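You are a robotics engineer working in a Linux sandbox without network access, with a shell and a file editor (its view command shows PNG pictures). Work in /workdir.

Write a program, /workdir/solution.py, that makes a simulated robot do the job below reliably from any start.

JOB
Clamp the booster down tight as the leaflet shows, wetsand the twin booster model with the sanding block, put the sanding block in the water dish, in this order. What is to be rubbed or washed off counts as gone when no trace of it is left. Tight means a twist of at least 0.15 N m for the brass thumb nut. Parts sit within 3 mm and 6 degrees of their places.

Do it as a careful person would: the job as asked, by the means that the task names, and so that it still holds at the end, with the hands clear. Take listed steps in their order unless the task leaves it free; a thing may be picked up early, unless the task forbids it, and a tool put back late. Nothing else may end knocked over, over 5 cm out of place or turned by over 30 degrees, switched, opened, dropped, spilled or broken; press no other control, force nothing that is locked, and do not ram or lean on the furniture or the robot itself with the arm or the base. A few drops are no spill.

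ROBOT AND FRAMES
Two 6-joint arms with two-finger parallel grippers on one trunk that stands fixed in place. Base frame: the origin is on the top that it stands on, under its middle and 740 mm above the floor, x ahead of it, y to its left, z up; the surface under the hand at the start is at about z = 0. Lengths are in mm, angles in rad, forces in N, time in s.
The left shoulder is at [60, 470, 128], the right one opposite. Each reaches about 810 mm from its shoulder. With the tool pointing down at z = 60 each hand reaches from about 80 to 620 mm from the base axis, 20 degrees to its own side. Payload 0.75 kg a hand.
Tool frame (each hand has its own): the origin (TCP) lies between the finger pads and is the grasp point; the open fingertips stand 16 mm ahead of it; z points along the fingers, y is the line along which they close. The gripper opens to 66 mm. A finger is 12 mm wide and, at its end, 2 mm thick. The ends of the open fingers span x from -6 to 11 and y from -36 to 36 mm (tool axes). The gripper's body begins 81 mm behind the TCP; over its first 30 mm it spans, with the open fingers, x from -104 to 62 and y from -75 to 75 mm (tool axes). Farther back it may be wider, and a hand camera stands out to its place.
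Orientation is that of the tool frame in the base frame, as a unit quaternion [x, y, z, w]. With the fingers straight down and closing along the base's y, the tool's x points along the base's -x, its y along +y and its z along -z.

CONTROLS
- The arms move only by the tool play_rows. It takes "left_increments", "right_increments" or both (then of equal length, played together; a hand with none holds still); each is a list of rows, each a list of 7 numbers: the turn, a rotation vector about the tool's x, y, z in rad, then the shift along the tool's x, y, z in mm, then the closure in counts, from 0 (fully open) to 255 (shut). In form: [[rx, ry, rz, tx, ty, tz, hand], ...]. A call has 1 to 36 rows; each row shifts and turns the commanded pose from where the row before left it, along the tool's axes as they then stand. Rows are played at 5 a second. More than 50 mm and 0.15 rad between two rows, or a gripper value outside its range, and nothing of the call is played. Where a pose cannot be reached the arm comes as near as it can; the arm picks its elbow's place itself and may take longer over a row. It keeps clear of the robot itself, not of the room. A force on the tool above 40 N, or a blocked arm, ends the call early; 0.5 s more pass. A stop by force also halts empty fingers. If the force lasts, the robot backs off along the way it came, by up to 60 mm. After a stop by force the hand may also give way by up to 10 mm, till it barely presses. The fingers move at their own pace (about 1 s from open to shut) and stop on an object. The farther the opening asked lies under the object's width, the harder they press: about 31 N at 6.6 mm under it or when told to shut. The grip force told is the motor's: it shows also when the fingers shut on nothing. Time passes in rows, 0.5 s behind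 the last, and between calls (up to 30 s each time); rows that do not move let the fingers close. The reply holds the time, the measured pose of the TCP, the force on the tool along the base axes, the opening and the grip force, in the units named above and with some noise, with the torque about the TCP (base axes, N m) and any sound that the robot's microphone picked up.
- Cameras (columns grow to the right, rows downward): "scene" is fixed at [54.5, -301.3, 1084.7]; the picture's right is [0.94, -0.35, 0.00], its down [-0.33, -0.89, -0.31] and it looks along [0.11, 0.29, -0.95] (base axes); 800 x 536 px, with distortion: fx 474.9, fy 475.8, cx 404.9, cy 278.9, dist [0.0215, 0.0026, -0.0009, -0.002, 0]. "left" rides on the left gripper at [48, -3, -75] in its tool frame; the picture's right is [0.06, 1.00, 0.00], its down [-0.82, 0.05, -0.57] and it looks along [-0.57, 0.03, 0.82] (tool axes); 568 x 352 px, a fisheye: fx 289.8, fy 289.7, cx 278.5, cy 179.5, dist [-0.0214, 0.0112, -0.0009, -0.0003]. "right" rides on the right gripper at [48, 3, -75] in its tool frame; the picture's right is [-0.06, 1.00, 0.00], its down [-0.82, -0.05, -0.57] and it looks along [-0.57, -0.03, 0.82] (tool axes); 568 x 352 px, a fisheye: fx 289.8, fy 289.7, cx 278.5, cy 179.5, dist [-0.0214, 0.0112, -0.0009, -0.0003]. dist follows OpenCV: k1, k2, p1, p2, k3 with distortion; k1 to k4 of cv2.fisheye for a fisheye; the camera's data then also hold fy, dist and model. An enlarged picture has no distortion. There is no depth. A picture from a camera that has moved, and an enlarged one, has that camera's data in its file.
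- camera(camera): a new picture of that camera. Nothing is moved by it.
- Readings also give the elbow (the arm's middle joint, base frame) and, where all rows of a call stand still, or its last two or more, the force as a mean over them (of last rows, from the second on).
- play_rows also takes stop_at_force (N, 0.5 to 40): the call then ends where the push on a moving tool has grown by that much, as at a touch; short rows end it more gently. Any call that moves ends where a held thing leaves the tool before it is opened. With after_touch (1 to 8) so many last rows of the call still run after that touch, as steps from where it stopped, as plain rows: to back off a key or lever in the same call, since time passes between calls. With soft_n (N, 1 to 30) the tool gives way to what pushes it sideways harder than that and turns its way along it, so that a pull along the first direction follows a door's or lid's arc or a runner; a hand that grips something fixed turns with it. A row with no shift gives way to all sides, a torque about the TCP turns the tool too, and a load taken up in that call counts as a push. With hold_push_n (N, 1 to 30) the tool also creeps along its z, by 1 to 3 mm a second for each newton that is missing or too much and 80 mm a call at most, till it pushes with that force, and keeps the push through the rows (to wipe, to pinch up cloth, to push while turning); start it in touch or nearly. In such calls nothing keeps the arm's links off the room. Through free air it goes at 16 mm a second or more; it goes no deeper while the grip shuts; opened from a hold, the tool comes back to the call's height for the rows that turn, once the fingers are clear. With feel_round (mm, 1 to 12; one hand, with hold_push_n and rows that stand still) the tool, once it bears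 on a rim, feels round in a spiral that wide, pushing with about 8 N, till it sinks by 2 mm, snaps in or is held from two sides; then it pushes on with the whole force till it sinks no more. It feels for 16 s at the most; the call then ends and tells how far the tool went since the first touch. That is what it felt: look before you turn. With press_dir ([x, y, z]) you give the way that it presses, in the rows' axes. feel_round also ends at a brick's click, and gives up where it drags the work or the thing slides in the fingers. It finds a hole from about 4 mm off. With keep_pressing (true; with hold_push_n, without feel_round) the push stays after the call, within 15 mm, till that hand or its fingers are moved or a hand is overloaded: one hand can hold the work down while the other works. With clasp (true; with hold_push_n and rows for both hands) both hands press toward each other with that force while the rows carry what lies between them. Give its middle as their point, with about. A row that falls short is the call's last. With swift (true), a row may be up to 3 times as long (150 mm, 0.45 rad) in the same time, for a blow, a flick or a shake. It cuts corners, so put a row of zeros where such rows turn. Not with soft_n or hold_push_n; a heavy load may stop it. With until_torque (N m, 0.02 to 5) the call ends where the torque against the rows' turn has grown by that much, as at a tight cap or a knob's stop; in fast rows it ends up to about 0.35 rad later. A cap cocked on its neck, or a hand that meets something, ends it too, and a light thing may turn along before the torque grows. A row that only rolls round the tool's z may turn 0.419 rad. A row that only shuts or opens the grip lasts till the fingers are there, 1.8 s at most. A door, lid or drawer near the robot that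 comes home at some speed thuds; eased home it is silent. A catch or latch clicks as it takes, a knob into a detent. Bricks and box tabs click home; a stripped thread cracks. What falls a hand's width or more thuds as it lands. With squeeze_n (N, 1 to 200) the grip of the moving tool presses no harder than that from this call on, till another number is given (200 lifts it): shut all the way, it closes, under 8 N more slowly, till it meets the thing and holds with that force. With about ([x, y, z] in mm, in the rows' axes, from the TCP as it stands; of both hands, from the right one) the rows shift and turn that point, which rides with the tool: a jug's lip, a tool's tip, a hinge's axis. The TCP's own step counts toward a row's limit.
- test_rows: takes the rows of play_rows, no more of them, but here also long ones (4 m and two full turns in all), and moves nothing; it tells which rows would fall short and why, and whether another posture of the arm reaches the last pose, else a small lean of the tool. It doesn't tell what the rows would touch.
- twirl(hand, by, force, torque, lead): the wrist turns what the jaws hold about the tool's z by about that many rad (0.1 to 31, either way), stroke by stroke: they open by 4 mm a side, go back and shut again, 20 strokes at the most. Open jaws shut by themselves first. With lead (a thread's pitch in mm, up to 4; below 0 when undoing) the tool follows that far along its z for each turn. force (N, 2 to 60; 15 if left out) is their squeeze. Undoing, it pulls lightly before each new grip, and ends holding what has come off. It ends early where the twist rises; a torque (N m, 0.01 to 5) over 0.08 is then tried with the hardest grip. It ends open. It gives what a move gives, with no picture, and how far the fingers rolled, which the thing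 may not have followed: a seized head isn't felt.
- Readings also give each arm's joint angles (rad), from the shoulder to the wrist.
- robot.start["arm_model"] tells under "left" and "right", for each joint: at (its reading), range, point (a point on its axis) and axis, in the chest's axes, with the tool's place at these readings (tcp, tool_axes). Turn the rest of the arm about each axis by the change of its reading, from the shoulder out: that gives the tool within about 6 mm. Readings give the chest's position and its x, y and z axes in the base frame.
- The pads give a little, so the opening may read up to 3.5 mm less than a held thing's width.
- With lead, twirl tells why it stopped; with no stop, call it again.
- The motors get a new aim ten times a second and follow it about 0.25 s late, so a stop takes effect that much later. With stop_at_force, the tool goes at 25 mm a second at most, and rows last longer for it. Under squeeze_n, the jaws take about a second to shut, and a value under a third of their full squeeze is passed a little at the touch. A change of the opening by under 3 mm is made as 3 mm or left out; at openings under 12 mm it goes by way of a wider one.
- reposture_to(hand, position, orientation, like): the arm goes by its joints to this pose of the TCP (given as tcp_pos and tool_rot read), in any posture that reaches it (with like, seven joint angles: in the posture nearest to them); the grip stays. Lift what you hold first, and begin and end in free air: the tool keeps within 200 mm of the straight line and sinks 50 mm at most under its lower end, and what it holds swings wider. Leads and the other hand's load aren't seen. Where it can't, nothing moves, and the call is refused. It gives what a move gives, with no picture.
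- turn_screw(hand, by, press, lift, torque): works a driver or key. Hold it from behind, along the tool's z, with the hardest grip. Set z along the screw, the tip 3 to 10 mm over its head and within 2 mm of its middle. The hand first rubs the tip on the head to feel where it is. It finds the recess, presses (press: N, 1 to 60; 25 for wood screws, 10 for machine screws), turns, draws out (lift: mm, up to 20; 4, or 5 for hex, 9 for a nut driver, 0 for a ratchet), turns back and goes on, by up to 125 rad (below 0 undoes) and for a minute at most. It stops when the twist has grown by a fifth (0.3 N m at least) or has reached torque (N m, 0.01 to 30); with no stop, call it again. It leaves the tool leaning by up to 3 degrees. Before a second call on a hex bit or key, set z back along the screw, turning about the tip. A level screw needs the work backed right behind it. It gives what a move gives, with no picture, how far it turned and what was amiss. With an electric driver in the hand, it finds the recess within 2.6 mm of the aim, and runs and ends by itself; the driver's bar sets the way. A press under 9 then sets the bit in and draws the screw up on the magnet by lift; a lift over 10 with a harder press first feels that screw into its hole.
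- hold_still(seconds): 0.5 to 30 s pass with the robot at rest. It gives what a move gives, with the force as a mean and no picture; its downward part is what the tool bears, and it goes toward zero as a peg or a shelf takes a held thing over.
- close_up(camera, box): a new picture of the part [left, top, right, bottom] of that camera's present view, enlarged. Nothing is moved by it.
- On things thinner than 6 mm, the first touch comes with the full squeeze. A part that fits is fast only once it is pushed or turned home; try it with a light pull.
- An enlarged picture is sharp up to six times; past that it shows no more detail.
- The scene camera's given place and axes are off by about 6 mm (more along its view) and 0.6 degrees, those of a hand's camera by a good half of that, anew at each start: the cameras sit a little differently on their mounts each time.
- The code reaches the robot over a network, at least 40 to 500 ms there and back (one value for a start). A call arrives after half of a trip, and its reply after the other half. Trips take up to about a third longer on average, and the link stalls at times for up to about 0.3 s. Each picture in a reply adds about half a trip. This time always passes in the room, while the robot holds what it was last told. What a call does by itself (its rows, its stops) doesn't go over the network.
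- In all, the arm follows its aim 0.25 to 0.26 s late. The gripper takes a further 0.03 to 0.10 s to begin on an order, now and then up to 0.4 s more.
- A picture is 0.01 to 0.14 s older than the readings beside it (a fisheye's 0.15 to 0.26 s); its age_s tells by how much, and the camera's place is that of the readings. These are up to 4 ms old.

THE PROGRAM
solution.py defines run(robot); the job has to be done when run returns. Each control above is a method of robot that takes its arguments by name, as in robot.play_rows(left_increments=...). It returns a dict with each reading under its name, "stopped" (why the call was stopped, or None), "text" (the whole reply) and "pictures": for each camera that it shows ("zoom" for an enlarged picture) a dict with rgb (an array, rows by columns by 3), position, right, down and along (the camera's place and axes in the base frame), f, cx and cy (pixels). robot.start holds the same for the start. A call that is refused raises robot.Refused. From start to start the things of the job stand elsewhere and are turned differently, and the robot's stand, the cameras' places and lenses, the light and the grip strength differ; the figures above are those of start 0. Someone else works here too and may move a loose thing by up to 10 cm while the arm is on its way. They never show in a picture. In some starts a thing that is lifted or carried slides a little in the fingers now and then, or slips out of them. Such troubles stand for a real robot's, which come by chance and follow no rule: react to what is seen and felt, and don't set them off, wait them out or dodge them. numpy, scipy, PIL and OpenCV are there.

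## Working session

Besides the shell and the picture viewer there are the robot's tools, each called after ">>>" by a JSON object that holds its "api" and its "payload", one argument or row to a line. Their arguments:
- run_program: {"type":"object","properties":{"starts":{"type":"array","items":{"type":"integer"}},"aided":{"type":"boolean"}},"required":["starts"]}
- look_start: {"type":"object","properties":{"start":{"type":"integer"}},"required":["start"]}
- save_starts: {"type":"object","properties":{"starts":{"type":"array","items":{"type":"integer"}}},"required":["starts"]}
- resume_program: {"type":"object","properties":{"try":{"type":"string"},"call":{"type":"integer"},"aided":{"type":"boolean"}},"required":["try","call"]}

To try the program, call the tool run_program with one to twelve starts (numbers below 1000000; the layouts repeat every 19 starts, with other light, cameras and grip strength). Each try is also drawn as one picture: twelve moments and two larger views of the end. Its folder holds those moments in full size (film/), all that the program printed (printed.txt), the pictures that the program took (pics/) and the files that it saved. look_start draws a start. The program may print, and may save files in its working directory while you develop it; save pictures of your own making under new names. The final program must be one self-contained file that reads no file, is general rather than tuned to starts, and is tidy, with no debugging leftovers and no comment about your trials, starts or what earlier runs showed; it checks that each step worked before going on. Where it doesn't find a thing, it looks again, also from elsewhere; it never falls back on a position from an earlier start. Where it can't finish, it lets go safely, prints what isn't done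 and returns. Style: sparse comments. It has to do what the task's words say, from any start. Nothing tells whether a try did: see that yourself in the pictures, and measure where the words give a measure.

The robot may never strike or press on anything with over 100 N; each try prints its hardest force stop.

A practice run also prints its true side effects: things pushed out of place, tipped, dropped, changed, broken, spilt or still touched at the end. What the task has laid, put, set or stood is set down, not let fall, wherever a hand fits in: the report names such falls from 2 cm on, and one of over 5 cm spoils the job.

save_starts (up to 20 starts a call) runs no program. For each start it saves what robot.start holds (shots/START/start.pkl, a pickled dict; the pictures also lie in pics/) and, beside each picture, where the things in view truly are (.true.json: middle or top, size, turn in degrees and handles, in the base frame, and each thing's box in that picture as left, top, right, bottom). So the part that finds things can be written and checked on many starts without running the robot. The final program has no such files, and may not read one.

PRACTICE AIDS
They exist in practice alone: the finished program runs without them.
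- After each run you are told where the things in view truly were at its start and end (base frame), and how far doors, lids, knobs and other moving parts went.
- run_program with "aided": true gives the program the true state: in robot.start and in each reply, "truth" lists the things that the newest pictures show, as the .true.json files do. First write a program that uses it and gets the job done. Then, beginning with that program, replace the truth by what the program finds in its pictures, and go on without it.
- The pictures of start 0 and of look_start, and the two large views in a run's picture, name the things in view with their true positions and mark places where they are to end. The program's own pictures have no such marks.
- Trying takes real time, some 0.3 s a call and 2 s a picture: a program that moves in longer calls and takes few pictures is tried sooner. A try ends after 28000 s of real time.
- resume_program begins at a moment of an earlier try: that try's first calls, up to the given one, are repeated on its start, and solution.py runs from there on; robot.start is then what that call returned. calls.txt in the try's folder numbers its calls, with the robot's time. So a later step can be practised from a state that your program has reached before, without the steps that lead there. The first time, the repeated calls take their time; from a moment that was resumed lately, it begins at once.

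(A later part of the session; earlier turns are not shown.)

```bash
cd /workdir && cat src/h_cell.py src/z_main.py src/y_dbg.py
```

```text
# ---------------------------------------------------------------- moving about and looking

LOST = 110.0


class Cell:
    """Both hands in the world that they know."""

    def __init__(self, robot):
        self.robot, self.world = robot, World()
        self.hands = [Hand(robot, "left"), Hand(robot, "right")]
        self.scene_lens, self.scene_shift = View(robot.start["pictures"]["scene"]), np.zeros(3)
        self.side_view = self.scene_lens.T[2, 2] > -0.82
        self.calibrated = False

    def raised(self, hand, q):
        """The joint readings next to q that keep the hand and its load over all things and off the camera pole."""
        T = hand.chain.forward(q + hand.error)
        points = hand_points(round(hand.gap))
        if hand.load:
            points = np.vstack([points, apply(hand.hold, hand.load.shape.points)])
        points = apply(T, points)
        lift = max((self.world.ceiling(points) - points[:, 2]).max(), 0)
        pushes = np.arange(0, 150, 5)[:, None] * unit(T[:3, 3] * [1, 1, 0])
        push = next((push for push in pushes if norm((points + push)[:, :2]).min() > 45), pushes[-1])
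        if not lift and not push.any():
            return q
        higher = hand.joints(hand.lifted(moved(T, push), lift), 1, 0)
        if higher is None or np.abs(higher - q).max() > 1.0:
            return q + np.array([0, -1, 0, 0, 0, 0]) * lift / norm(T[:2, 3] - hand.chain.shoulder[:2])
        return higher

    def travel(self, hand, goal):
        """Up, across and down to the goal."""
        end = hand.joints(goal)
        if end is None:
            raise Mishap(f"the {hand.side} arm does not reach there")
        way = offset(goal, hand.T)
        if norm(way[:3]) < 30 and np.abs(end - hand.q).max() < 0.4:
            return hand.move(goal)
        hand.move(hand.chain.forward(self.raised(hand, hand.q) + hand.error), 25)
        hand.resync()
        if max(abs(hand.q[0]), abs(end[0])) > 110 * DEG:
            self.swing(hand, hand.joints(self.folded(hand, 65)))
        self.swing(hand, self.raised(hand, end))
        hand.move(goal, 20)

    def swing(self, hand, top):
        for count in range(1, 120):
            ends = [hand.chain.forward(q) for q in np.linspace(hand.q, top, count + 1)[[0, 1, -2, -1]]]
            steps = np.array([offset(*ends[:2]), offset(*ends[2:])])
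            if norm(steps[:, :3]).max() < 28 and norm(steps[:, 3:]).max() < 0.12:
                break
        if not hand.follow([self.raised(hand, q) for q in np.linspace(hand.q, top, count + 1)[1:]]):
            raise Mishap(f"the {hand.side} arm was stopped on its way")

    def folded(self, hand, degrees, reach=220, height=198):
        """The arm folded in, and swung inward by so many degrees."""
        R = rot(-hand.sign * degrees * DEG * EZ)
        return pose(hand.chain.shoulder * [1, 1, 0] + R @ (reach, 0, height), R @ DOWN)

    def park(self, hand, *where):
        if norm(offset(self.folded(hand, *where), hand.T)[:3]) > 30:
            self.travel(hand, self.folded(hand, *where))

    def other(self, hand):
        return self.hands[hand is self.hands[0]]

    def use(self, hand):
        """Gets the other hand out of this one's way."""
        if self.other(hand).T[0, 3] > -50:
            self.park(self.other(hand), 0)
        return hand

    def scene_close_up(self, low, high):
        view = enlarged(self.robot, "scene", low, high)
        view.T = moved(view.T, self.scene_shift)
        return view

    def clear_the_view(self, degrees):
        """Parks both arms. For a camera at the side, the elbows are lowest with the arms stretched ahead."""
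        for hand in self.hands:
            self.park(hand, *((0, 450) if self.side_view else (degrees,)))

    def scene_views(self):
        for degrees in (0,) if self.side_view else (135, 0):
            self.clear_the_view(degrees)
            yield mosaic(self.scene_lens, self.scene_close_up)

    def hand_views(self):
        """Each hand looks out over the top from several sides, and once back toward its shoulder."""
        for where, spin in (((50, 130, 300), 0), ((45, 460, 260), 170), ((10, 130, 300), 0), ((85, 130, 300), 0)):
            for hand in self.hands:
                self.use(hand).open(FULL_OPENING)
                self.travel(hand, self.folded(hand, *where) @ turn(EZ, hand.sign * spin * DEG))
                yield mosaic(hand.lens_at(hand.T), hand.close_up)

    def search(self, kinds, views):
        """Goes through the views till all things of these kinds are found. Faint or far ones count only at the end."""
        world, unsure = self.world, []
        for view in views:
            world.board = world.board or find_board(view)
            for kind in filter(world.missing, kinds if world.board else []):
                for thing, score in find_all(view, world, kind, world.missing(kind)):
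                    if score > 0.6 and thing.doubt < 20:
                        world.things.append(thing)
                    else:
                        unsure.append((score, thing))
            dbg('survey', len(unsure), [(t.kind, t.centre.round().tolist(), round(float(t.T[2, 2]), 2)) for t in world.things])  #dbg
            if not world.missing(*kinds):
                return True
        for _, thing in sorted(unsure, key=lambda item: -item[0]):
            if world.missing(thing.kind) and all(other.beside(thing.centre) > thing.doubt / 2 for other in world.all(thing.kind)):
                world.things.append(thing)
        return not world.missing(*kinds)

    def survey(self, close):
        """Finds all loose things anew, if close then first with the hands' cameras."""
        plate = self.world.plate
        self.world.things = [thing for thing in self.world.things if thing is plate or thing.seat is not None]
        if plate.doubt == LOST:
            hand = self.use(self.hands[int(plate.centre[1] < 0)])
            for goal in self.viewpoints(hand, plate.centre, 3):
                self.travel(hand, goal)
                with contextlib.suppress(Mishap):
                    self.observe(hand, plate)
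        views = [self.scene_views(), self.hand_views()][::-1 if close or self.side_view else 1]
        if not self.search(COUNTS, itertools.chain(*views)):
            raise Mishap("not all things are found")

    def blockers(self, view, thing):
        near = [other for other in self.world.things if other is not thing and other.kind != "plate"
                and other.doubt < 6 and norm(other.centre - thing.centre) < 200]
        fingers = [(finger_shape(round(hand.gap)), thing.T @ inv(hand.hold) @ FINGERS, 1.5) for hand in self.hands if hand.load is thing]
        return view.blockers[:1] + fingers + [(other.shape, other.T, 1.0) for other in near]

    def find(self, view, thing):
        view.blockers = self.blockers(view, thing)
        loose = thing.seat is None and thing.kind != "plate" and all(hand.load is not thing for hand in self.hands)
        fit = locate(view, thing, self.world.board if loose else None)
        dbg_fit(view, thing, fit)  #dbg
        return fit

    def observe(self, hand, thing, view=None):
        """Finds the thing with the hand's camera, and tells how far it is from where it was thought to be."""
        view = view or hand.look(thing.outline(thing.doubt))
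        fit, before = self.find(view, thing), thing.T
        if fit.score < 0.42 or fit.sight < 0.04:
            thing.doubt = LOST
            raise Mishap(f"the {thing.kind} is not where it was seen")
        self.world.put(thing, fit.T, 3.0)
        ground = self.world.ground(thing.outline(3))
        if thing.kind in GRASPS and np.ptp(ground) == 0 and level(thing)[2, 3] < ground[0] + 8:
            if slope(lying(thing)[:3, :3] @ thing.T[2, :3]) > 5 * DEG:
                flat = laid_flat(view, thing, ground[0])
                again = best_fit(view, thing.shape, [flat], belief((10, 10, 1.5), (0.5, 0.5, 6)), flat)
                thing.T = again.T if again.score > fit.score - 0.15 else fit.T
            if slope(lying(thing)[:3, :3] @ thing.T[2, :3]) < 5 * DEG:
                thing.T = laid_flat(view, thing, np.clip(level(thing)[2, 3], ground[0], ground[0] + 1.5))
        return offset(thing.T, before)

    def check_hold(self, hand, view=None):
        """Finds how the load sits between the fingers."""
        thing = hand.load
        thing.T = hand.T @ hand.hold
        if abs(hand.gap - hand.grasp.width) > 4.5:
            raise Mishap(f"the {thing.kind} is not in the fingers")
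        view = view or hand.look(thing.outline(4))
        view.blockers = view.blockers[:1]
        axes, guess = view.tool[:3, :3], view.tool @ hand.hold
        prior = belief((4, 0.6, 4), (4 if thing.kind == "booster" else 0.7, 6, 0.7), axes)
        starts = [nudged(guess, np.r_[axes @ (x, 0, z), 0, 0, 0]) for x, z in ((0, 0), (3, 0), (-3, 0), (0, 3), (0, -3))]
        fit = best_fit(view, thing.shape, starts, prior, view.tool @ inv(hand.grasp.T))
        dbg_fit(view, thing, fit, 'hold', offset(inv(view.tool) @ fit.T, inv(hand.grasp.T)) * [1, 1, 1, 57, 57, 57])  #dbg
        if fit.score < 0.4:
            raise Mishap(f"the {thing.kind} sits askew in the fingers")
        hand.hold, thing.T = inv(view.tool) @ fit.T, fit.T

    def viewpoints(self, hand, point, count):
        """Poses from which the hand's camera sees the point, as unlike each other as can be."""
        found = []
        for bearing, back, height, aside in itertools.product(range(0, 360, 30), range(30, 400, 70), (145, 210), (-20, 20)):
            R = rot(EZ * bearing * DEG)
            T = pose(point * [1, 1, 0] + R @ (-back, 0, height), R @ rot(EZ * aside * DEG) @ DOWN)
            q = hand.joints(T, 20, 0.2)
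            if q is not None and self.world.clearance(T, FULL_OPENING) >= 20:
                found.append((back + height, np.r_[T[:3, 3], 70 * q[5]], T))
        nearest = min(item[0] for item in found)
        found = sorted((item for item in found if item[0] <= nearest + 150), key=lambda item: item[0])
        chosen = found[:1]
        while len(chosen) < count:
            chosen.append(max(found, key=lambda item: min(norm(item[1] - other[1]) for other in chosen)))
        return [item[2] for item in chosen[:1] + sorted(chosen[1:], key=lambda item: item[1][3])]

    def calibrate(self, hand, sightings):
        """Looks at the plate and the fingertips from several sides, and finds the arm's and the camera's errors."""
        plate, tips = self.world.plate, []
        for goal in self.viewpoints(hand, plate.centre, 5):
            self.travel(hand, goal)
            plate.doubt = 14.0 if tips else LOST if self.side_view and not sightings else 34.0
            ends = apply(hand.T @ FINGERS, [(-8, -42, 20), (12, 42, -5)])
            view = hand.look(np.vstack([plate.outline(plate.doubt / 2), ends]))
            fit = self.find(view, plate)
            if fit.score < 0.5 or fit.sight < 0.3:
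                continue
            sightings.append((hand, view.q, inv(view.T) @ fit.T, fit.info))
            view.T, view.blockers = MOUNTS[hand.side], []
            starts = [shift(x, 0, z) for x in (-1, 3, 7) for z in (-3, 0, 3)]
            tips.append(best_fit(view, finger_shape(round(hand.gap), 30), starts, belief(4, 0.05)).T[:3, 3])
            hand.tips = np.median(tips, axis=0)
            self.adjust(sightings)
        dbg('tips', np.array(tips).round(1).tolist())  #dbg
        if len(tips) < 3:
            raise Mishap(f"the {hand.side} camera does not find the plate")

    def get_bearings(self):
        """Finds the plate, calibrates both arms on it, and by that the scene camera."""
        world, sightings = self.world, []
        world.things, world.board = [], None
        from_afar = self.search(["plate"], self.scene_views())
        if not from_afar and not self.search(["plate"], self.hand_views()):
            raise Mishap("the plate is not found")
        seen = world.plate.centre
        for hand in self.hands[::-1]:
            self.calibrate(self.use(hand), sightings)
        self.scene_shift = (world.plate.centre - seen) * [1, 1, 0] * from_afar
        world.plate.rest, world.board.T = world.plate.T, moved(world.board.T, self.scene_shift)
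        self.calibrated = True

    def adjust(self, sightings):
        """The joint errors, camera turns and plate pose that agree best with all sightings."""
        hands = [hand for hand in self.hands if any(hand is item[0] for item in sightings)]
        plate = self.world.plate
        level = pose((*plate.T[:2, 3], BOARD_TOP), rot(EZ * heading(plate.T)))
        spread = np.r_[15, 15, 1, np.array([0.5, 0.5, 3] + [0.7, 0.5, 0.5, 2, 2, 4, 0.4, 0.4, 0.4] * len(hands)) * DEG]
        noise = np.linalg.inv(belief(0.5, 0.2))
        weights = [np.linalg.cholesky(np.linalg.inv(np.linalg.inv(item[3]) + noise)).T for item in sightings]

        def misses(x):
            for hand, own in zip(hands, (x * spread)[6:].reshape(-1, 9)):
                hand.error = own[:6]
                hand.mount = FINGERS @ pose(R=rot(own[6:])) @ pose(-hand.tips) @ MOUNTS[hand.side]
            plate.T = nudged(level, (x * spread)[:6])
            return np.concatenate([x] + [W @ offset(hand.chain.forward(q + hand.error) @ hand.mount @ seen, plate.T)
                                         for (hand, q, seen, _), W in zip(sightings, weights)])

        left = misses(least_squares(misses, np.zeros(len(spread)), loss="soft_l1", f_scale=2, max_nfev=15).x)
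        plate.doubt = 3.0
        dbg('adjust', hands[-1].error / DEG, 'plate', fmt(plate.T), 'rms', left[len(spread):].std().round(2))  #dbg


# ---------------------------------------------------------------- the whole job

def attempt(job, name, step):
    """Does the step. After a mishap it frees the hands, finds all things anew and tries again."""
    for number in range(7):
        try:
            if number:
                job.free_hands()
            if not job.calibrated:
                job.get_bearings()
            if number or job.world.missing():
                job.survey(close=number in (3, 5))
                if not number: checkpoint(job, 'survey')  #dbg
            step()
            return True
        except Exception as trouble:
            print(f"{name}: {trouble}")
            dbg_trouble(name, trouble)  #dbg
    return False


def run(robot):
    robot = Counted(robot)  #dbg
    job = Sander(robot) if not RESUME else restore(robot, Sander)  #dbg
    #final job = Sander(robot)
    steps = [(f"fitting a {kind}", functools.partial(job.fit, kind, seat, entry)) for kind, seat, entry in SEATS]
    steps += [("sanding", job.sand), ("putting the block in the dish", job.leave_block)]
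    for number, (name, step) in enumerate(steps):
        if number < getattr(job, 'done', 0): continue  #dbg
        if not attempt(job, name, step):
            print("Not done:", "; ".join(name for name, _ in steps[number:]))
            break
        job.done = number + 1; checkpoint(job, name)  #dbg
    for hand in job.hands:
            job.free_hands()
            job.park(hand, 0)
    dbg_end()  #dbg
#dbgfile
import pickle, time, base64
np.set_printoptions(precision=1, suppress=True, linewidth=220)
DBG = dict(calls=0, pics=0, fits=[], job=None, verbose=False, t=0)
def dbg(*a): print(f"[{DBG['calls']}]", *a, file=LOGFILE, flush=True)
LOGFILE = open('log.txt', 'w')
def fmt(T): return f"{T[:3,3]} ypr{Rotation.from_matrix(T[:3,:3]).as_euler('ZYX',degrees=True)}"
def dbg_call(hand, options):
    r = hand.reply
    if r['stopped'] or 'short' in r['text'] or DBG['verbose'] or set(options) - {'until_torque'}:
        extra = [l for l in r['text'].split('\n') if not l.startswith(('t:', 'left_', 'right_', 'chest', 'stops so')) and 'joints allow' not in l]
        if not getattr(hand, 'quiet', 0): dbg(hand.side[0], {k: v for k, v in options.items() if k != 'press_dir'}, 'at', hand.T[:3, 3], 'f', hand.force, 'gap', hand.gap, ' '.join(extra)[:330])
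def dbg_view(view, gap=0): view.call = DBG['calls']; view.gap = round(gap)
def dbg_fit(view, thing, fit, *more):
    DBG['fits'].append(dict(call=getattr(view, 'call', DBG['calls']), kind=thing.kind, cam=view.T.copy(), T=fit.T, guess=thing.T.copy(), score=fit.score, tool=getattr(view, 'tool', None), gap=getattr(view, 'gap', 14), blockers=[(next((k for k, s in SHAPES.items() if s is b[0]), None), b[1]) for b in view.blockers]))
    dbg('fit', thing.kind, f'{fit.score:.2f}/{fit.sight:.2f}', *(more or (fmt(fit.T), 'moved', offset(fit.T, thing.T)[:3])))
class Counted:
    def __init__(s, robot): s.r = robot; s.start = robot.start; s.Refused = robot.Refused
    def __getattr__(s, name):
        def call(**kw):
            DBG['calls'] += 1
            out = getattr(s.r, name)(**kw); DBG['t'] = out.get('t', DBG['t'])
            if 'truth' in out: DBG['truth'] = out['truth']
            return out
        return call
KINDS = {'cradle plate': 'plate', 'twin booster model': 'booster', 'blue saddle': 'saddle', 'orange clamp bar': 'bar', 'brass thumb nut': 'nut', 'sanding block': 'block', 'water dish': 'dish', 'sanding board': 'board'}
def truth_world(world, truth):
    world.things = []
    for t in truth:
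        if t['name'] in KINDS:
            th = Thing(KINDS[t['name']], pose((*t['centre'][:2], t['centre'][2] - SHAPES[KINDS[t['name']]].centre[2]), rot(EZ * t['yaw'] * DEG)), 8.0)
            if th.kind == 'board': world.board = th
            else: world.things.append(th)
def checkpoint(job, name):
    w = job.world
    keep = lambda o, skip: {k: v for k, v in vars(o).items() if k not in skip}
    state = dict(calls=DBG['calls'], name=name, board=w.board.T, things=[keep(t, ('shape',)) for t in w.things], job=keep(job, ('robot', 'world', 'hands', 'scene_lens')),
                 start={k: v for k, v in job.robot.start.items() if k in ('arm_model', 'chest position')}, lens={k: {**p, 'rgb': np.zeros((*p['rgb'].shape[:2], 0))} for k, p in job.robot.start['pictures'].items()},
                 hands=[dict(keep(h, ('robot', 'chain', 'lens', 'load', 'grasp', 'reply')), load=w.things.index(h.load) if h.load else None, grasp=vars(h.grasp) if h.load else None) for h in job.hands])
    pickle.dump(state, open(f"ck_{DBG['calls']}.pkl", 'wb')); dbg('CHECKPOINT', name, 't', DBG['t'], 'cpu', round(time.process_time()))
def restore(robot, make):
    state = pickle.loads(base64.b64decode(RESUME))
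    robot.start = {**robot.start, **state['start'], 'pictures': state['lens']}
    job = make(robot); w = job.world; DBG['calls'] = state['calls']
    w.board = Thing('board', state['board'])
    for d in state['things']:
        t = Thing(d['kind'], d['T']); vars(t).update(d); w.things.append(t)
    vars(job).update(state['job'])
    if 'calibrated' not in state['job']: job.calibrated = True; job.done -= 1
    for h, d in zip(job.hands, state['hands']):
        vars(h).update(d); h.load = w.things[d['load']] if d['load'] is not None else None
        if h.load: h.grasp = Grasp((0, 0, 0), EX, 0); vars(h.grasp).update(d['grasp'])
    return job
def dbg_snap(views, T, fitted): pickle.dump(([dict(rgb=v.rgb, T=v.T, f=v.f, c=v.c) for v in views], T, fitted), open(f"snap_{DBG['calls']}.pkl", 'wb'))
def dbg_trouble(name, trouble):
    import traceback
    dbg('MISHAP', name, repr(trouble), '' if isinstance(trouble, Mishap) else traceback.format_exc()[-600:])
    pickle.dump(DBG['fits'], open('fits.pkl', 'wb'))
def dbg_end(): pickle.dump(DBG['fits'], open('fits.pkl', 'wb')); dbg('END t', DBG['t'], 'cpu', round(time.process_time()))
RESUME = None
```

```bash
cd /workdir && cat src/f_hand.py src/e_kin.py
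```

```text
# ---------------------------------------------------------------- one arm with its gripper and camera

MOUNTS = {"left": pose((48, -2.93, -74.7), rot(np.array([-28.07, -26.4, 83.62]) * DEG)),
          "right": pose((48, 2.93, -74.7), rot(np.array([-26.84, -28.52, 90.24]) * DEG))}
FINGERS = shift(3.2)
FULL_OPENING = 66.0
FRICTION = np.array([3, 11, 7, 2.5, 4, 4]) * 1e-3
RUN_UP = np.array([14, 22, 16, -16, -20, 16]) * 1e-3
BODY = Shape().box(-104, 62, -75, 75, -190, -81).box(28, 78, -25, 25, -100, -58).done()


class Mishap(Exception):
    """A step did not go as planned."""


@functools.lru_cache
def hand_points(gap):
    """Points on the fingers and the body, in the tool frame."""
    depth = np.array([0, 4, 9, 15, 22, 30, 42, 56, 75, 97])[:, None, None] / 97
    fingers = [c[:4] + (c[4:] - c[:4]) * depth for c in finger_shape(gap).corners]
    underside = np.stack(np.meshgrid(np.linspace(-104, 62, 7), np.linspace(-75, 75, 7), -81.0), -1)
    return np.vstack([apply(FINGERS, np.reshape(fingers, (-1, 3))), underside.reshape(-1, 3), BODY.points])


def hands_apart(A, gap_a, B, gap_b):
    """The least distance between two hands at the poses A and B."""
    distances = []
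    for T, own, other in ((inv(A) @ B, gap_a, gap_b), (inv(B) @ A, gap_b, gap_a)):
        points = apply(T, hand_points(round(other)))
        distances += [BODY.distance(points).min(), finger_shape(round(own)).distance(apply(inv(FINGERS), points)).min()]
    return min(distances)


class Hand:
    """Poses are true ones: the joints' zero errors and the camera's mount are corrected here."""

    def __init__(self, robot, side):
        self.robot, self.side = robot, side
        self.sign = 1 if side == "left" else -1
        self.chain = Chain(robot.start["arm_model"][side], shift(z=robot.start["chest position"][2]))
        self.lens = View(robot.start["pictures"][side])
        self.mount, self.error = MOUNTS[side], np.zeros(6)
        self.sag, self.way = np.array([0, 4, 0, 0, 2, 0]) * 1e-3, np.zeros(6)
        self.closure = 0
        self.load, self.hold = None, None
        self.note(robot.start)
        self.aim, self.aim_known = self.read, False

    def note(self, reply):
        position, quaternion, angles, self.gap, self.force = (
            reply[f"{self.side}_{key}"] for key in ("tcp_pos", "tool_rot", "joint angles", "finger_gap", "force"))
        self.read = pose(position, Rotation.from_quat(quaternion).as_matrix())
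        self.q = self.chain.refine(np.array(angles)[JOINTS], self.read)
        self.reply = reply

    @property
    def T(self):
        return self.chain.forward(self.q + self.error)

    def joints(self, T, slack=3.0, margin=0.02):
        """The joint readings that put the tool at T, or None."""
        if self.chain.slack(T) < slack:
            return None
        q = self.chain.inverse(T) - self.error
        low, high = self.chain.range.T
        return q if (q > low + margin).all() and (q < high - margin).all() and q[4] > 0.1 + margin else None

    def lifted(self, T, height):
        """T raised, and drawn in toward the shoulder as far as the reach asks for."""
        T = moved(T, height * EZ)
        arm = apply(T, self.chain.wrist) - self.chain.shoulder
        most = np.sqrt(max((self.chain.span - 6) ** 2 - arm[2] ** 2, 0))
        return moved(T, -unit(arm * [1, 1, 0]) * max(norm(arm[:2]) - most, 0))

    def rows_to(self, T):
        """Rows are rounded as the robot rounds them, so that the commanded pose stays known."""
        step = offset(T, self.aim)
        rows = []
        for point in between(self.aim, T, int(max(norm(step[:3]) / 48, norm(step[3:]) / 0.145)) + 1):
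            change = inv(self.aim) @ point
            spin, way = rotvec(change).round(3), change[:3, 3].round(1)
            self.aim = self.aim @ pose(way, rot(spin))
            rows.append([*spin.tolist(), *way.tolist(), self.closure])
        return rows

    def command(self, q):
        return self.chain.forward(q - self.sag + FRICTION * self.way)

    def assume_rest(self):
        """After the robot has changed the commanded pose by itself."""
        self.aim, self.aim_known = self.command(self.q), False

    def send(self, rows, **options):
        """Plays the rows. False where they ended early."""
        for i in range(0, len(rows), 36):
            self.note(self.robot.play_rows(**{f"{self.side}_increments": rows[i:i + 36]}, **options))
            dbg_call(self, options)  #dbg
            early = bool(self.reply["stopped"]) or "short" in self.reply["text"]
            if early or "hold_push_n" in options:
                self.assume_rest()
            if early:
                return False
        return True

    def follow(self, path, free=True, **options):
        """Goes through the joint readings in path, leading each joint by its friction."""
        rows, anchor = [], self.q - 0.003 * self.way
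        for q in path:
            anchor = np.clip(anchor, q - 0.003, q + 0.003)
            self.way = (q - anchor) / 0.003
            rows += self.rows_to(self.command(q))
        sliding = ((path[-1] - np.array([self.q] + path)) * self.way).max(0) > 0.012
        done = self.send(rows + self.rows_to(self.aim), **options)
        if done and free:
            self.sag = np.clip(self.sag + 0.7 * (self.q - path[-1]) * sliding, -0.05, 0.05)
        return done

    def path_to(self, goal, step):
        way = offset(goal, self.T)
        count = int(max(norm(way[:3]) / step, norm(way[3:]) / 0.08)) + 1
        path = [self.joints(T, 1, 0) for T in between(self.T, goal, count)]
        if any(q is None for q in path) or np.abs(np.diff([self.q] + path, axis=0)).max() > 0.6:
            raise Mishap(f"the {self.side} arm cannot go straight there")
        return path

    def go_on(self, goal, step, **options):
        """Goes on in the same direction as before, so with the same lag. False where it was stopped."""
        lag = self.chain.refine(self.q, self.aim) - self.q
        rows = [row for q in self.path_to(goal, step) for row in self.rows_to(self.chain.forward(q + lag))]
        return self.send(rows + self.rows_to(self.aim), **options)

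    def stroke(self, strokes):
        """Plays short straight strokes, each given by its poses and a lead. Gives the mean force at their end."""
        rows = []
        for poses, lead in strokes:
            path = [self.joints(T, 1, 0) for T in poses]
            if any(q is None for q in path):
                raise Mishap(f"the {self.side} arm does not reach there")
            self.way = np.clip(self.way + (path[-1] - path[0]) / 0.003, -1, 1)
            aims = [moved(self.command(q), lead) for q in path]
            rows += [row for T in between(self.aim, aims[0], 2) + aims[1:] for row in self.rows_to(T)]
        if not self.send(rows + self.rows_to(self.aim) * 3):
            raise Mishap(f"the {self.side} arm was stopped on its way")
        return np.array(self.reply.get(f"{self.side}_mean force", self.force))

    def pressing(self, force, way):
        """The options of a call that pushes along the way with that force."""
        ahead = self.chain.forward(self.path_to(moved(self.T, 20 * way), 20)[-1])
        way = self.aim[:3, :3].T @ unit(ahead[:3, 3] - self.chain.forward(self.q)[:3, 3])
        return dict(hold_push_n=force, press_dir=way.tolist())

    def press(self, force, depth, way=-EZ, **options):
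        """Creeps along the way, by about that depth, till the tool pushes with that force."""
        return self.send(self.rows_to(self.aim) * min(int(6 + depth / 2.5), 36), **self.pressing(force, way), **options)

    def move(self, goal, step=15.0, free=True, **options):
        if not self.follow(self.path_to(goal, step), free, **options):
            raise Mishap(f"the {self.side} arm was stopped on its way")

    def settle(self, goal, mm=0.6, tries=5):
        """Comes down to the goal from the same side till it is hit: friction spoils small corrections."""
        end = self.joints(goal)
        if end is None:
            raise Mishap(f"the {self.side} arm does not reach there")
        for _ in range(tries):
            if not self.follow([end - RUN_UP * share for share in (1, 1, 0.6, 0.3, 0.1, 0)]):
                raise Mishap(f"the {self.side} arm was stopped on its way")
            if norm(offset(self.T, goal)[:3] * [1, 1, 0.5]) < mm:
                break
        dbg('settle', _, offset(self.T, goal) * [1, 1, 1, 57, 57, 57])  #dbg

    def resync(self):
        """Makes the commanded pose known again after the robot has changed it by itself."""
        if not self.aim_known:
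            self.note(self.robot.reposture_to(
                hand=self.side, position=self.aim[:3, 3].tolist(), like=list(self.reply[f"{self.side}_joint angles"]),
                orientation=Rotation.from_matrix(self.aim[:3, :3]).as_quat().tolist()))
            self.aim_known = True

    def open(self, width):
        self.closure = int(np.clip(255 * (1 - width / FULL_OPENING), 0, 255))
        self.send(self.rows_to(self.aim))

    def shut(self):
        self.closure = 255
        self.send(self.rows_to(self.aim) * 3)

    def roll(self, angle, step=0.41, **options):
        """Turns the last joint alone, clockwise as seen from behind the tool. False where it was stopped."""
        count = int(abs(angle) / step) + 1
        step = round(float(angle) / count, 3)
        self.aim = self.aim @ turn(EZ, count * step)
        return self.send([[0, 0, step, 0, 0, 0, self.closure]] * count + self.rows_to(self.aim), **options)

    @property
    def rolled(self):
        return -self.sign * self.q[5]

    def twist(self, count=1):
        """The torque against a clockwise roll, as a mean of so many readings."""
        readings = []
        for number in range(count):
            if number:
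                self.send(self.rows_to(self.aim))
            readings.append(-self.read[:3, 2] @ self.reply[f"{self.side}_wrist_torque"])
        return np.mean(readings)

    def lens_at(self, T):
        """The camera as it would stand with the tool at T."""
        self.lens.T, self.lens.blockers = T @ self.mount, [(finger_shape(round(self.gap)), T @ FINGERS, 1.0)]
        return self.lens

    def look(self, points):
        """An enlarged picture of the part of the camera's view that holds the points."""
        uv = np.clip(self.lens_at(self.T).pixels(points), (50, 0), self.lens.size - (50, 0))
        middle, half = (uv.min(0) + uv.max(0)) / 2, np.maximum(np.ptp(uv, axis=0) / 2 + 6, 120)
        return self.close_up(middle - half, middle + half)

    def close_up(self, low, high):
        view = enlarged(self.robot, self.side, low, high)
        view.q = self.chain.refine(self.q, view.T @ inv(MOUNTS[self.side]))
        view.tool = self.chain.forward(view.q + self.error)
        view.T = view.tool @ self.mount
        view.blockers = [(finger_shape(round(self.gap)), view.tool @ FINGERS, 1.0)]
        dbg_view(view, self.gap)  #dbg
        return view

# ---------------------------------------------------------------- arm geometry

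JOINTS = [0, 1, 3, 4, 5, 6]
DOWN = np.diag([-1.0, 1.0, -1.0])


def screw(axis, point, angle):
    K = np.array([[0, -axis[2], axis[1]], [axis[2], 0, -axis[0]], [-axis[1], axis[0], 0]])
    R = np.eye(3) + np.sin(angle) * K + (1 - np.cos(angle)) * K @ K
    return pose(point - R @ point, R)


def angle_about(axis, a, b):
    a, b = a - axis * (axis @ a), b - axis * (axis @ b)
    return np.arctan2(axis @ np.cross(a, b), a @ b)


class Chain:
    """Six joints: a turntable, two parallel hinges and a ball wrist."""

    def __init__(self, model, chest):
        self.range = np.array(model["range"], float)[JOINTS]
        self.axes = unit(np.array(model["axis"], float)[JOINTS]) @ chest[:3, :3].T
        self.points = apply(chest, np.array(model["point"], float)[JOINTS])
        u, _, vt = np.linalg.svd(np.array(model["tool_axes"], float).T)
        self.tool = chest @ pose(model["tcp"], u @ vt)
        links = self.links(-np.array(model["at"], float)[JOINTS])
        self.axes = np.array([T[:3, :3] @ a for T, a in zip(links, self.axes)])
        self.points = np.array([apply(T, p) for T, p in zip(links, self.points)])
        self.tool = links[-1] @ self.tool
        self.shoulder, self.wrist = self.points[1], apply(inv(self.tool), self.points[4])
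        self.upper, self.fore = self.points[2] - self.points[1], self.points[4] - self.points[2]
        self.span = norm(self.upper) + norm(self.fore)

    def links(self, q):
        return list(itertools.accumulate(map(screw, self.axes, self.points, q), np.matmul))

    def forward(self, q):
        return self.links(q)[-1] @ self.tool

    def jacobian(self, q):
        links = self.links(q)
        tip = (links[-1] @ self.tool)[:3, 3]
        axes = np.array([T[:3, :3] @ a for T, a in zip(links, self.axes)])
        points = np.array([apply(T, p) for T, p in zip(links, self.points)])
        return np.vstack([np.cross(axes, tip - points).T, axes.T])

    def slack(self, T):
        """How much farther the wrist could be stretched out, in mm."""
        return self.span - norm(apply(T, self.wrist) - self.shoulder)

    def refine(self, q, T):
        """The joint angles next to q that give the pose T."""
        weights = np.array([1, 1, 1, 200, 200, 200])
        for _ in range(2):
            J = self.jacobian(q) * weights[:, None]
            q = q + np.linalg.solve(J.T @ J + 10 * np.eye(6), J.T @ (offset(T, self.forward(q)) * weights))
        return q

    def inverse(self, T):
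        """Joint angles with the elbow up and the wrist bent down, for a pose within reach."""
        a, w = self.axes, apply(T, self.wrist) - self.shoulder
        q = np.zeros(6)
        q[0] = angle_about(a[0], EX, w)
        w = screw(a[0], np.zeros(3), -q[0])[:3, :3] @ w
        bend = (w @ w - self.upper @ self.upper - self.fore @ self.fore) / (2 * norm(self.upper) * norm(self.fore))
        q[2] = np.arccos(np.clip(bend, -1, 1)) * np.sign(a[2][1]) - angle_about(a[2], self.upper, self.fore)
        q[1] = angle_about(a[1], self.upper + screw(a[2], np.zeros(3), q[2])[:3, :3] @ self.fore, w)
        R = self.links(q[:3])[-1][:3, :3].T @ T[:3, :3] @ self.tool[:3, :3].T
        spin = R @ a[5]
        q[4] = np.arccos(np.clip(spin @ a[5], -1, 1))
        q[3] = angle_about(a[3], screw(a[4], np.zeros(3), q[4])[:3, :3] @ a[5], spin)
        rest = (screw(a[3], np.zeros(3), q[3]) @ screw(a[4], np.zeros(3), q[4]))[:3, :3].T @ R
        q[5] = angle_about(a[5], a[4], rest @ a[4])
        return q
```

```bash
cd /workdir && cat src/g_world.py src/k_sanding.py
```

```text
# ---------------------------------------------------------------- what stands where

COUNTS = {"plate": 1, "booster": 1, "dish": 1, "saddle": 3, "block": 1, "nut": 2, "bar": 2}


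class Thing:
    """doubt: how far off its place may be, in mm. seat: its pose on the plate. rest: a measured pose. turned: of a nut."""

    def __init__(self, kind, T, doubt=12.0):
        self.kind, self.shape, self.T, self.doubt = kind, SHAPES[kind], T, doubt
        self.seat, self.rest, self.turned = None, None, 0.0

    @property
    def centre(self):
        return apply(self.T, self.shape.centre)

    @property
    def across(self):
        """Which of its axes lie about level."""
        return np.arange(3) != np.abs(self.T[2, :3]).argmax()

    def outline(self, grow=0.0):
        return apply(self.T, list(itertools.product(*zip(self.shape.lo - grow * self.across, self.shape.hi + grow * self.across))))

    def beside(self, P):
        """How far the points lie outside its footprint, negative inside."""
        out = (np.abs(apply(inv(self.T), P) - self.shape.centre) - self.shape.hi + self.shape.centre)[..., self.across]
        return norm(np.maximum(out, 0)) + np.minimum(out.max(-1), 0)


ROBOT = Shape().lathe([(55, 0, 0), (55, 30, 0)]).lathe([(28, 0, 0), (28, 900, 0)])
for side in (-1, 1):
    ROBOT.lathe([(105, 0, 0), (105, 14, 0)], shift(60, side * 470)).lathe([(65, 0, 0), (65, 150, 0)], shift(60, side * 470))
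ROBOT.done()


class World:
    def __init__(self):
        self.things, self.board = [], None

    def all(self, kind):
        return [thing for thing in self.things if thing.kind == kind]

    @property
    def plate(self):
        return self.all("plate")[0]

    def missing(self, *kinds):
        return sum(COUNTS[kind] - len(self.all(kind)) for kind in kinds or COUNTS)

    def put(self, thing, T, doubt):
        thing.T, thing.doubt = T, doubt
        for other in self.things:
            if thing.kind == "plate" and other.seat is not None:
                other.T, other.doubt = T @ other.seat, doubt

    def ground(self, P):
        height = np.where(self.board.beside(P) < 0, BOARD_TOP, 0.0)
        for plate in self.all("plate"):
            height = np.where(plate.beside(P) < 0, BOARD_TOP + PLATE_TOP, height)
        for dish in self.all("dish"):
            height = np.where(norm((P - dish.centre)[..., :2]) < 45, dish.T[2, 3] + DISH_FLOOR, height)
        return height

    def before_leaflet(self, P):
        """Distance from the leaflet, which leans away behind the board."""
        return (self.board.outline()[:, 0].max() + 8 + 0.7 * P[:, 2] - P[:, 0]) * 0.82

    def clearance(self, T, gap, skip=()):
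        """The least distance between a hand at T and everything else, up to 20 mm."""
        points, fingers = apply(T, hand_points(round(gap))), finger_shape(round(gap))
        least = min(20.0, ROBOT.distance(points).min(), self.before_leaflet(points).min(), 630 - np.abs(points[:, 1]).max())
        for thing in self.things:
            near = points[thing.beside(points) < 20]
            if len(near) and thing not in skip:
                corners = apply(inv(T) @ thing.T, thing.shape.points)
                least = min(least, thing.shape.distance(apply(inv(thing.T), near)).min(), BODY.distance(corners).min(),
                            fingers.distance(apply(inv(FINGERS), corners)).min())
        return least

    def ceiling(self, P):
        """The height from which points may travel freely."""
        if self.missing():
            return np.full(len(P), 125.0)
        over_plate = np.clip(150 - 0.7 * self.plate.beside(P), 68, 120)
        return np.maximum(over_plate, P[:, 2] + (15 - self.before_leaflet(P)) / 0.57)

    def room_for(self, thing, T):
        """Whether the thing would stand level and free at T."""
        sides = (np.linspace(a, b, int((b - a) / 14) + 2) for a, b in zip(thing.shape.lo, thing.shape.hi))
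        P = apply(T, np.stack(np.meshgrid(*sides), -1).reshape(-1, 3))
        edge = self.board.beside(P)
        if edge.max() > -8 and edge.min() < 12 or min(ROBOT.distance(P).min(), self.before_leaflet(P).min()) < 15:
            return False
        return all(other.beside(P).min() > 12 + other.doubt for other in self.things if other is not thing)


# ---------------------------------------------------------------- grasps

class Grasp:
    """A tool pose in a thing's frame, with the fingertips at `tips`, leaning by pitch between the pads."""

    def __init__(self, tips, across, width, pitch=0.0, cost=0.0, down=-EZ, play=8.0, aside=0.0):
        self.width, self.opening, self.pitch = width, width + 2 * play, pitch
        self.cost, self.upright = cost + abs(pitch) / 12, down[2] < 0
        level = pose(tips, np.column_stack([np.cross(across, down), across, down]))
        self.T = level @ shift(aside, 0, -5) @ turn(EY, pitch * DEG) @ shift(z=-11) @ inv(FINGERS)


def grasps_for(kind):
    """Grasps from above for each way in which the thing can lie."""
    signs, holds = (1, -1), []

    def add(tips, across, width, **options):
        holds.extend(Grasp(tips, s * across, width, pitch, **options) for s in signs for pitch in (0, 10, -10, 20, -20, 32, -32))

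    if kind in ("saddle", "bar"):
        tips, middle, height = (5.0, 10.5, 21) if kind == "saddle" else (14.5, 17, 10)
        for y, z, cost in [(0, tips, 0), (14, min(tips, 9), 3), (-14, min(tips, 9), 3), (28, 5, 5), (-28, 5, 5)]:
            add((0, y, z), EX, 14, cost=cost)
        add((0, 0, 17), EX, 14, down=EZ)
        for s in signs:
            add((3 * s, 0, middle), EZ, height, down=s * EX)
    elif kind == "nut":
        for way in (rot(EZ * a * DEG) @ EY for a in range(0, 180, 30)):
            add((0, 0, 5), way, 26, aside=3.2)
            add((0, 0, 13), way, 26, down=EZ)
        for s in signs:
            add((7 * s, 0, 8), EZ, 16, down=s * EX)
    elif kind == "booster":
        for x, y in itertools.product((-19, 19, -35, 35), (-TUBE_Y, TUBE_Y)):
            add((x, y, 6), EY, 30, cost=abs(x) / 15, play=4.5)
    else:
        add((0, 0, 9), EY, 28)
        add((0, 0, 17), EX, 44, down=EZ)
        for s in signs:
            add((0, 6 * s, 12), EX, 44, down=s * EY)
            add((-8 * s, 0, 12), EZ, 24, down=s * EX)
    return holds


GRASPS = {kind: grasps_for(kind) for kind in ("saddle", "bar", "nut", "booster", "block")}



# ---------------------------------------------------------------- finding things

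TINTS = {"saddle": ((-0.5, -0.5), 0.3), "bar": ((0.35, 0.33), 0.33), "nut": ((0.37, 0.82), 0.25), "block": ((0.28, 0.7), 0.25)}


def rests_of(kind):
    """The ways in which a thing can lie, upright first, with its middle above the origin."""
    shape = SHAPES[kind]
    rolls = [(EY, 0), (EY, 90), (EY, -90), (EY, 180), (EX, 90), (EX, -90)][:6 if kind == "block" else 4 if kind in TINTS else 1]
    poses = [turn(axis, roll * DEG) @ pose(-shape.centre) for axis, roll in rolls]
    return [moved(T, -apply(T, shape.points)[:, 2].min() * EZ) for T in poses]


RESTS = {kind: rests_of(kind) for kind in SHAPES}
BLOCK_SKIN = np.array([p for p in itertools.product((-22, -18, -9, 0, 9, 18, 22), (-13.6, -10, -3, 3, 10, 13.6), (0, 2, 9, 15, 21, 23.9))
                       if (abs(p[0]) > 20) + (abs(p[1]) > 12) + (abs(p[2] - 12) > 11) == 1])


def level(thing):
    """The level frame under a thing, from which RESTS give its poses."""
    axis = thing.T[:3, 1] if abs(thing.T[2, 1]) < 0.7 else np.cross(EZ, thing.T[:3, 0])
    lowest = apply(thing.T, thing.shape.points)[:, 2].min()
    return pose((*thing.centre[:2], lowest), rot(EZ * np.arctan2(-axis[0], axis[1])))


def lying(thing):
    """The level pose that is most like the thing's own."""
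    return min((level(thing) @ rest for rest in RESTS[thing.kind]), key=lambda T: norm(T[2, :3] - thing.T[2, :3]))


def leanings(thing, board):
    """Poses of a thing that lies across the board's edge."""
    edge = board.beside(thing.outline())
    if edge.min() > 8 or edge.max() < -8 or thing.kind == "plate":
        return []
    out = unit(np.array([board.beside(thing.centre + e) - board.beside(thing.centre - e) for e in np.eye(3)]))
    most = min(np.arctan(2 * BOARD_TOP / np.ptp(thing.outline() @ out)), 22 * DEG)
    return [pose(thing.centre, rot(np.cross(EZ, out) * most * k) @ lying(thing)[:3, :3]) @ pose(-thing.shape.centre) for k in (0.55, 1)]


def paper_miss(view, T):
    """How badly the block's yellow body and black paper match the picture at T."""
    P = BLOCK_SKIN[~SHAPES["block"].hides(BLOCK_SKIN, apply(inv(T), view.T[:3, 3]))]
    yellow, paper = tones(sample(view.smooth, view.pixels(apply(T, P))[None]))[0, :, 2] > 0.42, P[:, 2] < 4
    return (~yellow & ~paper).sum() / ((~paper).sum() + 30) + (yellow & paper).sum() / (paper.sum() + 6)


def locate(view, thing, board=None):
    """The best fit of the thing near where it is thought to be. Given the board, also in other ways of lying."""
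    doubt = thing.doubt + 2
    prior = belief((10, 10, min(doubt, 6)), (5, 5, 6)) if thing.rest is None else belief((10, 10, 1.5), (0.25, 0.25, 6))

    def match(T):
        round_about = thing.kind in ("nut", "dish") and abs(T[2, 2]) > 0.7
        degrees = 0 if round_about else 90 if thing.kind in ("nut", "block") and T is not thing.T else min(doubt / 2, 9)
        starts = sweep(view, thing.shape, turned(T, degrees, 4 if thing.kind in TINTS else 2), doubt)
        return best_fit(view, thing.shape, starts, prior, thing.rest) if starts else Fit(T)

    def merit(fit):
        return fit.score - (0.6 * paper_miss(view, fit.T) if thing.kind == "block" else 0)

    best = match(thing.T)
    if board and merit(best) < 0.78:
        others = [level(thing) @ rest for rest in RESTS[thing.kind]]
        fits = [match(T) for T in others if T[2, :3] @ thing.T[2, :3] < 0.7] + [match(T) for T in leanings(thing, board)]
        best = max([best] + fits, key=lambda fit: merit(fit) + 0.08 * (fit.T[2, 2] > 0.7) + 0.04 * (fit is best))
    return best


def grounded(view, thing, T, height):
    """T slid along the line of sight till the thing's lowest point is at that height."""
    ray = T[:3, 3] - view.T[:3, 3]
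    return moved(T, ray * (height - apply(T, thing.shape.points)[:, 2].min()) / ray[2])


def laid_flat(view, thing, height):
    return grounded(view, thing, pose(thing.centre, lying(thing)[:3, :3]) @ pose(-thing.shape.centre), height)


def tint_map(view, kind, grey):
    if kind not in TINTS:
        return np.zeros(view.rgb.shape[:2], np.float32)
    tint, spread = TINTS[kind]
    like = np.exp(-0.5 * (norm(tones(view.smooth)[..., 1:] - grey - tint) / spread) ** 2)
    return cv2.GaussianBlur(like.astype(np.float32), (0, 0), 6 * view.f[0] / view.T[2, 3])


def find_board(view):
    starts = [T for z in (0, -12, 12) for T in turned(shift(z=z) @ turn(EZ, np.pi / 2), 10, 1)]
    board = Thing("board", scan(view, SHAPES["board"], starts, 6.0, tint_map(view, "board", 0), 1)[0], 8.0)
    fit = best_fit(view, board.shape, [board.T], belief(10, (1, 1, 3)))
    dbg('board', fmt(fit.T), round(fit.score, 2))  #dbg
    board.T = pose(grounded(view, board, pose(fit.T[:3, 3]), 0)[:3, 3], rot(EZ * heading(fit.T)))
    return board if fit.score > 0.28 else None


def find_all(view, world, kind, count):
    """Up to so many things of the kind that the world does not hold yet, each with the score of its fit."""
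    grid = np.stack(np.meshgrid(np.linspace(-380, 380, 40), np.linspace(-140, 140, 15), BOARD_TOP), -1).reshape(1, -1, 3)
    uv = view.pixels(apply(world.board.T, grid))
    grey = np.median(np.vstack([tones(sample(view.smooth, uv))[view.inside(uv)], np.zeros(3)]), axis=0)[1:]
    tint = tint_map(view, kind, grey)
    degrees, step = {"plate": (2, 4.0), "booster": (2.5, 4.0), "nut": (360, 2.0), "dish": (360, 3.0)}.get(kind, (4, 1.7))
    starts = [shift(z=6) @ turn(EZ, a * DEG) for a in np.arange(0, 360 if kind == "booster" else 180, degrees)]
    others = [other for other in world.things if not (other.kind in ("plate", "dish") and kind in TINTS)]

    def free(P):
        return np.min([world.before_leaflet(P), ROBOT.distance(P)] + [other.beside(P) - 3 for other in others], axis=0) > 2

    pixels = np.stack(np.mgrid[:tint.shape[0]:6, :tint.shape[1]:6][::-1], -1)
    bonus = (0.1 if kind == "bar" else 0.4) * tint[::6, ::6] + free(view.under(pixels.reshape(-1, 2), 15.0)).reshape(pixels.shape[:2])
    found = []
    for T in scan(view, SHAPES[kind], starts, step, bonus, count + (4 if kind in TINTS else 2)):
        thing = Thing(kind, T, 6.0)
        thing.T[2, 3] = world.ground(thing.outline()).mean()
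        fit = locate(view, thing, world.board)
        thing.T = grounded(view, thing, fit.T, max(world.ground(thing.outline(-3)).mean() - 1, 0))
        thing.doubt = 11 / unit(view.T[:3, 3] - thing.centre)[2]
        colour = sample(tint, view.pixels(np.vstack([thing.centre, thing.outline(-4)]))[None]).mean() if kind in TINTS else 0.5
        dbg('  candidate', kind, fmt(fit.T), round(fit.score, 2), round(fit.worst, 2), round(fit.sight, 2), round(float(colour), 2))  #dbg
        if fit.score > 0.5 and fit.worst > 0.3 and fit.sight > 0.3 and colour > 0.15 and free(thing.centre[None]):
            found.append((fit.score + fit.worst + 0.3 * colour, fit.score, thing))
    things = []
    for _, score, thing in sorted(found, key=lambda item: -item[0]):
        if all(other.beside(thing.centre) > 3 for other, _ in things):
            things.append((thing, score))
    return things[:count]


# ---------------------------------------------------------------- wet sanding

ZONES = [(y, ends) for y in (TUBE_Y, -TUBE_Y) for ends in ((-40, -8), (22, 44))]
LIGHT_PUSH = 3.7
RUBBING = 3600.0


def grain(view, booster):
    """The fine pattern on top of both tubes, unrolled at 3 px a mm, without their seams."""
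    x, angle = np.meshgrid(np.arange(-65 * 3, 73 * 3) / 3, np.arange(-30, 31) / 3 / TUBE_R)
    strips = []
    for y in (TUBE_Y, -TUBE_Y):
        points = apply(booster, np.stack([x, y + TUBE_R * np.sin(angle), TUBE_R * (1 + np.cos(angle))], -1))
        strip = np.log(sample(view.rgb.mean(2).astype(np.float32), view.pixels(points)) + 10)
        strip = cv2.GaussianBlur(strip, (0, 0), 0.9) - cv2.GaussianBlur(strip, (0, 0), 4.5)
        strip -= cv2.blur(strip, (36, 1))
        seams = strip[9:-9].mean(0)
        strips.append((strip - seams) * ~ndimage.binary_dilation(np.abs(seams) > 0.02, iterations=6))
    return np.array(strips)


def traces(before, after):
    """For five stretches of each tube, the share of its first specks that is still there."""
    found, full = np.zeros((2, 2, 5))
    for tube, k in np.ndindex(full.shape):
        first, second = before[:, tube, 9:-9, 12 + 78 * k:90 + 78 * k]
        match = cv2.matchTemplate(after[:, tube, :, 78 * k:102 + 78 * k].mean(0), (first + second) / 2, cv2.TM_CCORR)
        found[tube, k], full[tube, k] = match.max(), (first * second).sum()
    dbg('specks', full.round(2).tolist())  #dbg
    return found / np.maximum(full, 0.4 * np.abs(full).mean() + 1e-6)


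class Sander(Job):
    def __init__(self, robot):
        super().__init__(robot)
        self.specks, self.zones = None, list(ZONES)
        self.facing, self.touch_height = np.eye(4), 4.0

    def photograph(self):
        """Two pictures of the tubes' grain from the scene camera."""
        self.clear_the_view(0)
        booster, half = self.world.all("booster")[0], self.scene_lens.size / 12
        middle = self.scene_lens.pixels(booster.centre - self.scene_shift)
        half = half * max(self.scene_lens.scale(booster.centre) / 0.55, 1)
        views = [self.scene_close_up(middle - half, middle + half) for _ in range(2)]
        fit = self.find(views[0], self.world.plate)
        dbg_snap(views, booster.T, fit.T @ booster.seat)  #dbg
        if fit.score < 0.35:
            raise Mishap("the plate is not where it was seen")
        return np.array([grain(view, fit.T @ booster.seat) for view in views])

    def on_tube(self, x, y, height=0.0):
        """The block's pose on a tube, a little to the outside to clear the struts between them."""
        return self.world.all("booster")[0].T @ shift(x, y + 2 * np.sign(y), 2 * TUBE_R + height)

    def take_block(self):
        block = self.world.all("block")[0]
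        for hand in self.hands:
            if hand.load is block:
                self.check_hold(hand)
                if norm(offset(hand.hold, inv(hand.grasp.T)) * [1, 1, 1, 20, 20, 20]) < 6:
                    return hand
                self.put_aside(hand)
        facings = [np.eye(4), HALF_TURN]
        hand, i = self.fetch(block, [[self.on_tube(x, y) @ facing for y, ends in ZONES for x in ends] for facing in facings], 30)
        self.facing = facings[i]
        return hand

    def in_dish(self, hand):
        """The block's pose on the dish's floor that suits the wrist best."""
        floor = self.world.all("dish")[0].T @ shift(z=DISH_FLOOR)
        poses = [floor @ turn(EZ, a * DEG) for a in range(0, 360, 10)]
        joints = [hand.joints(moved(T @ inv(hand.hold), 70 * EZ), 7, 0.2) for T in poses]
        ways = [(abs(q[5] - hand.q[5]), T) for q, T in zip(joints, poses) if q is not None]
        if not ways:
            raise Mishap(f"the {hand.side} arm does not reach the dish")
        return min(ways, key=lambda item: item[0])[1]

    def over_dish(self, hand):
        dish = self.world.all("dish")[0]
        self.travel(self.use(hand), moved(self.in_dish(hand) @ inv(hand.hold), 70 * EZ))
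        view = hand.look(np.vstack([dish.outline(dish.doubt), apply(hand.T @ hand.hold, hand.load.shape.points)]))
        self.check_hold(hand, view)
        self.observe(hand, dish, view)
        goal = self.in_dish(hand)
        hand.move(moved(goal @ inv(hand.hold), 40 * EZ), 10)
        return goal

    def dip(self, hand):
        goal = self.over_dish(hand) @ inv(hand.hold)
        hand.move(moved(goal, 3 * EZ), 8)
        self.robot.hold_still(seconds=1)
        hand.move(moved(goal, 45 * EZ), 8)

    def rub(self, hand, y, ends, push):
        """Short strokes, their height steered by how much more the tool bears than on the same stroke in free air."""
        def tool(x, aside=0.0, height=0.0):
            return self.on_tube(x, y + aside, height) @ self.facing @ inv(hand.hold)

        self.travel(hand, tool(np.mean(ends), height=45))
        self.sight(hand, np.eye(4))
        inward = unit((hand.chain.shoulder - hand.T[:3, 3]) * [1, 1, 0]) @ self.on_tube(0, 0)[:3, :3]
        # The slant keeps shoulder and elbow sliding, so that their friction is the same on each stroke.
        track = np.linspace(*(ends if inward[0] > 0 else ends[::-1]), 6), np.linspace(-4, 4, 6) * inward[1]
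        poses = [tool(*spot) for spot in zip(*track)]
        # Pushed away from the shoulder, the block tends to dig in.
        strokes, pushes, gains = (poses, poses[::-1]), (push, push - 1), (0.4, 0.2)
        clear = (self.touch_height + 5) * EZ
        hand.move(moved(poses[0], clear + 2 * EZ), 7)
        leads, idle, bears, work = np.tile(clear + EZ, (2, 1)), np.zeros(2), np.zeros(2), 0.0
        for number in range(100):
            way = number % 2
            order = [way, 1 - way, way] if work > 500 and bears.max() < push + 2 else [way]
            force = hand.stroke([(strokes[k], leads[k]) for k in order])[2]
            miss = offset(strokes[way][-1], hand.T)[:3]
            if number < 6:
                leads[way] += 0.7 * (miss + clear)
                idle[way] = force if number < 4 else (force + idle[way]) / 2
                continue
            bears[way] = force - idle[way]
            leads[way, :2] = np.clip(leads[way, :2] + 0.4 * miss[:2], -12, 12)
            if bears.max() < 1:
                leads[:, 2] -= 0.6
            else:
                leads[way, 2] += np.clip(gains[way] * (bears[way] - pushes[way]), -1, 3)
                work += np.clip(bears[order], 0, push).sum() * np.ptp(ends)
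            dbg('rub', number, len(order), 'bears %.1f' % bears[way], 'miss', miss, 'lead', leads[way], round(work))  #dbg
            if miss[2] > 8 or work > RUBBING:
                break
        hand.move(moved(hand.T, 25 * EZ), 8, free=False)
        if work <= RUBBING:
            self.touch_height = 4.0
            raise Mishap("the block does not bear on the tube")
        self.touch_height = max(-miss[2], 0)

    def sand(self):
        if self.specks is None:
            self.specks = self.photograph()
        for number in range(4):
            while self.zones:
                hand = self.take_block()
                self.dip(hand)
                self.rub(hand, *self.zones[0], LIGHT_PUSH + 0.3 * number)
                self.zones.pop(0)
                checkpoint(self, 'zone')  #dbg
            left = traces(self.specks, self.photograph())
            dbg('traces', (100 * left).round().tolist())  #dbg
            self.zones = [zone for zone, share in zip(ZONES, left[:, [[0, 1, 2], [2, 3, 4]]].max(-1).ravel()) if share > 0.3]
            if not self.zones:
                return
        print("sanding: specks may be left on the booster")

    def block_in_dish(self):
        block, dish = self.world.all("block")[0], self.world.all("dish")[0]
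        return norm((block.centre - dish.centre)[:2]) < 28

    def leave_block(self):
        if any(hand.load for hand in self.hands) or not self.block_in_dish():
            hand = self.take_block()
            block, goal = hand.load, self.over_dish(hand)
            hand.move(moved(goal @ inv(hand.hold), 6 * EZ), 6)
            hand.press(2, 10)
            dbg('in dish, above by', self.height_over(hand, goal))  #dbg
            self.release(hand, 60)
            self.observe(hand, block)
        if not self.block_in_dish():
            raise Mishap("the block is not in the dish")
```

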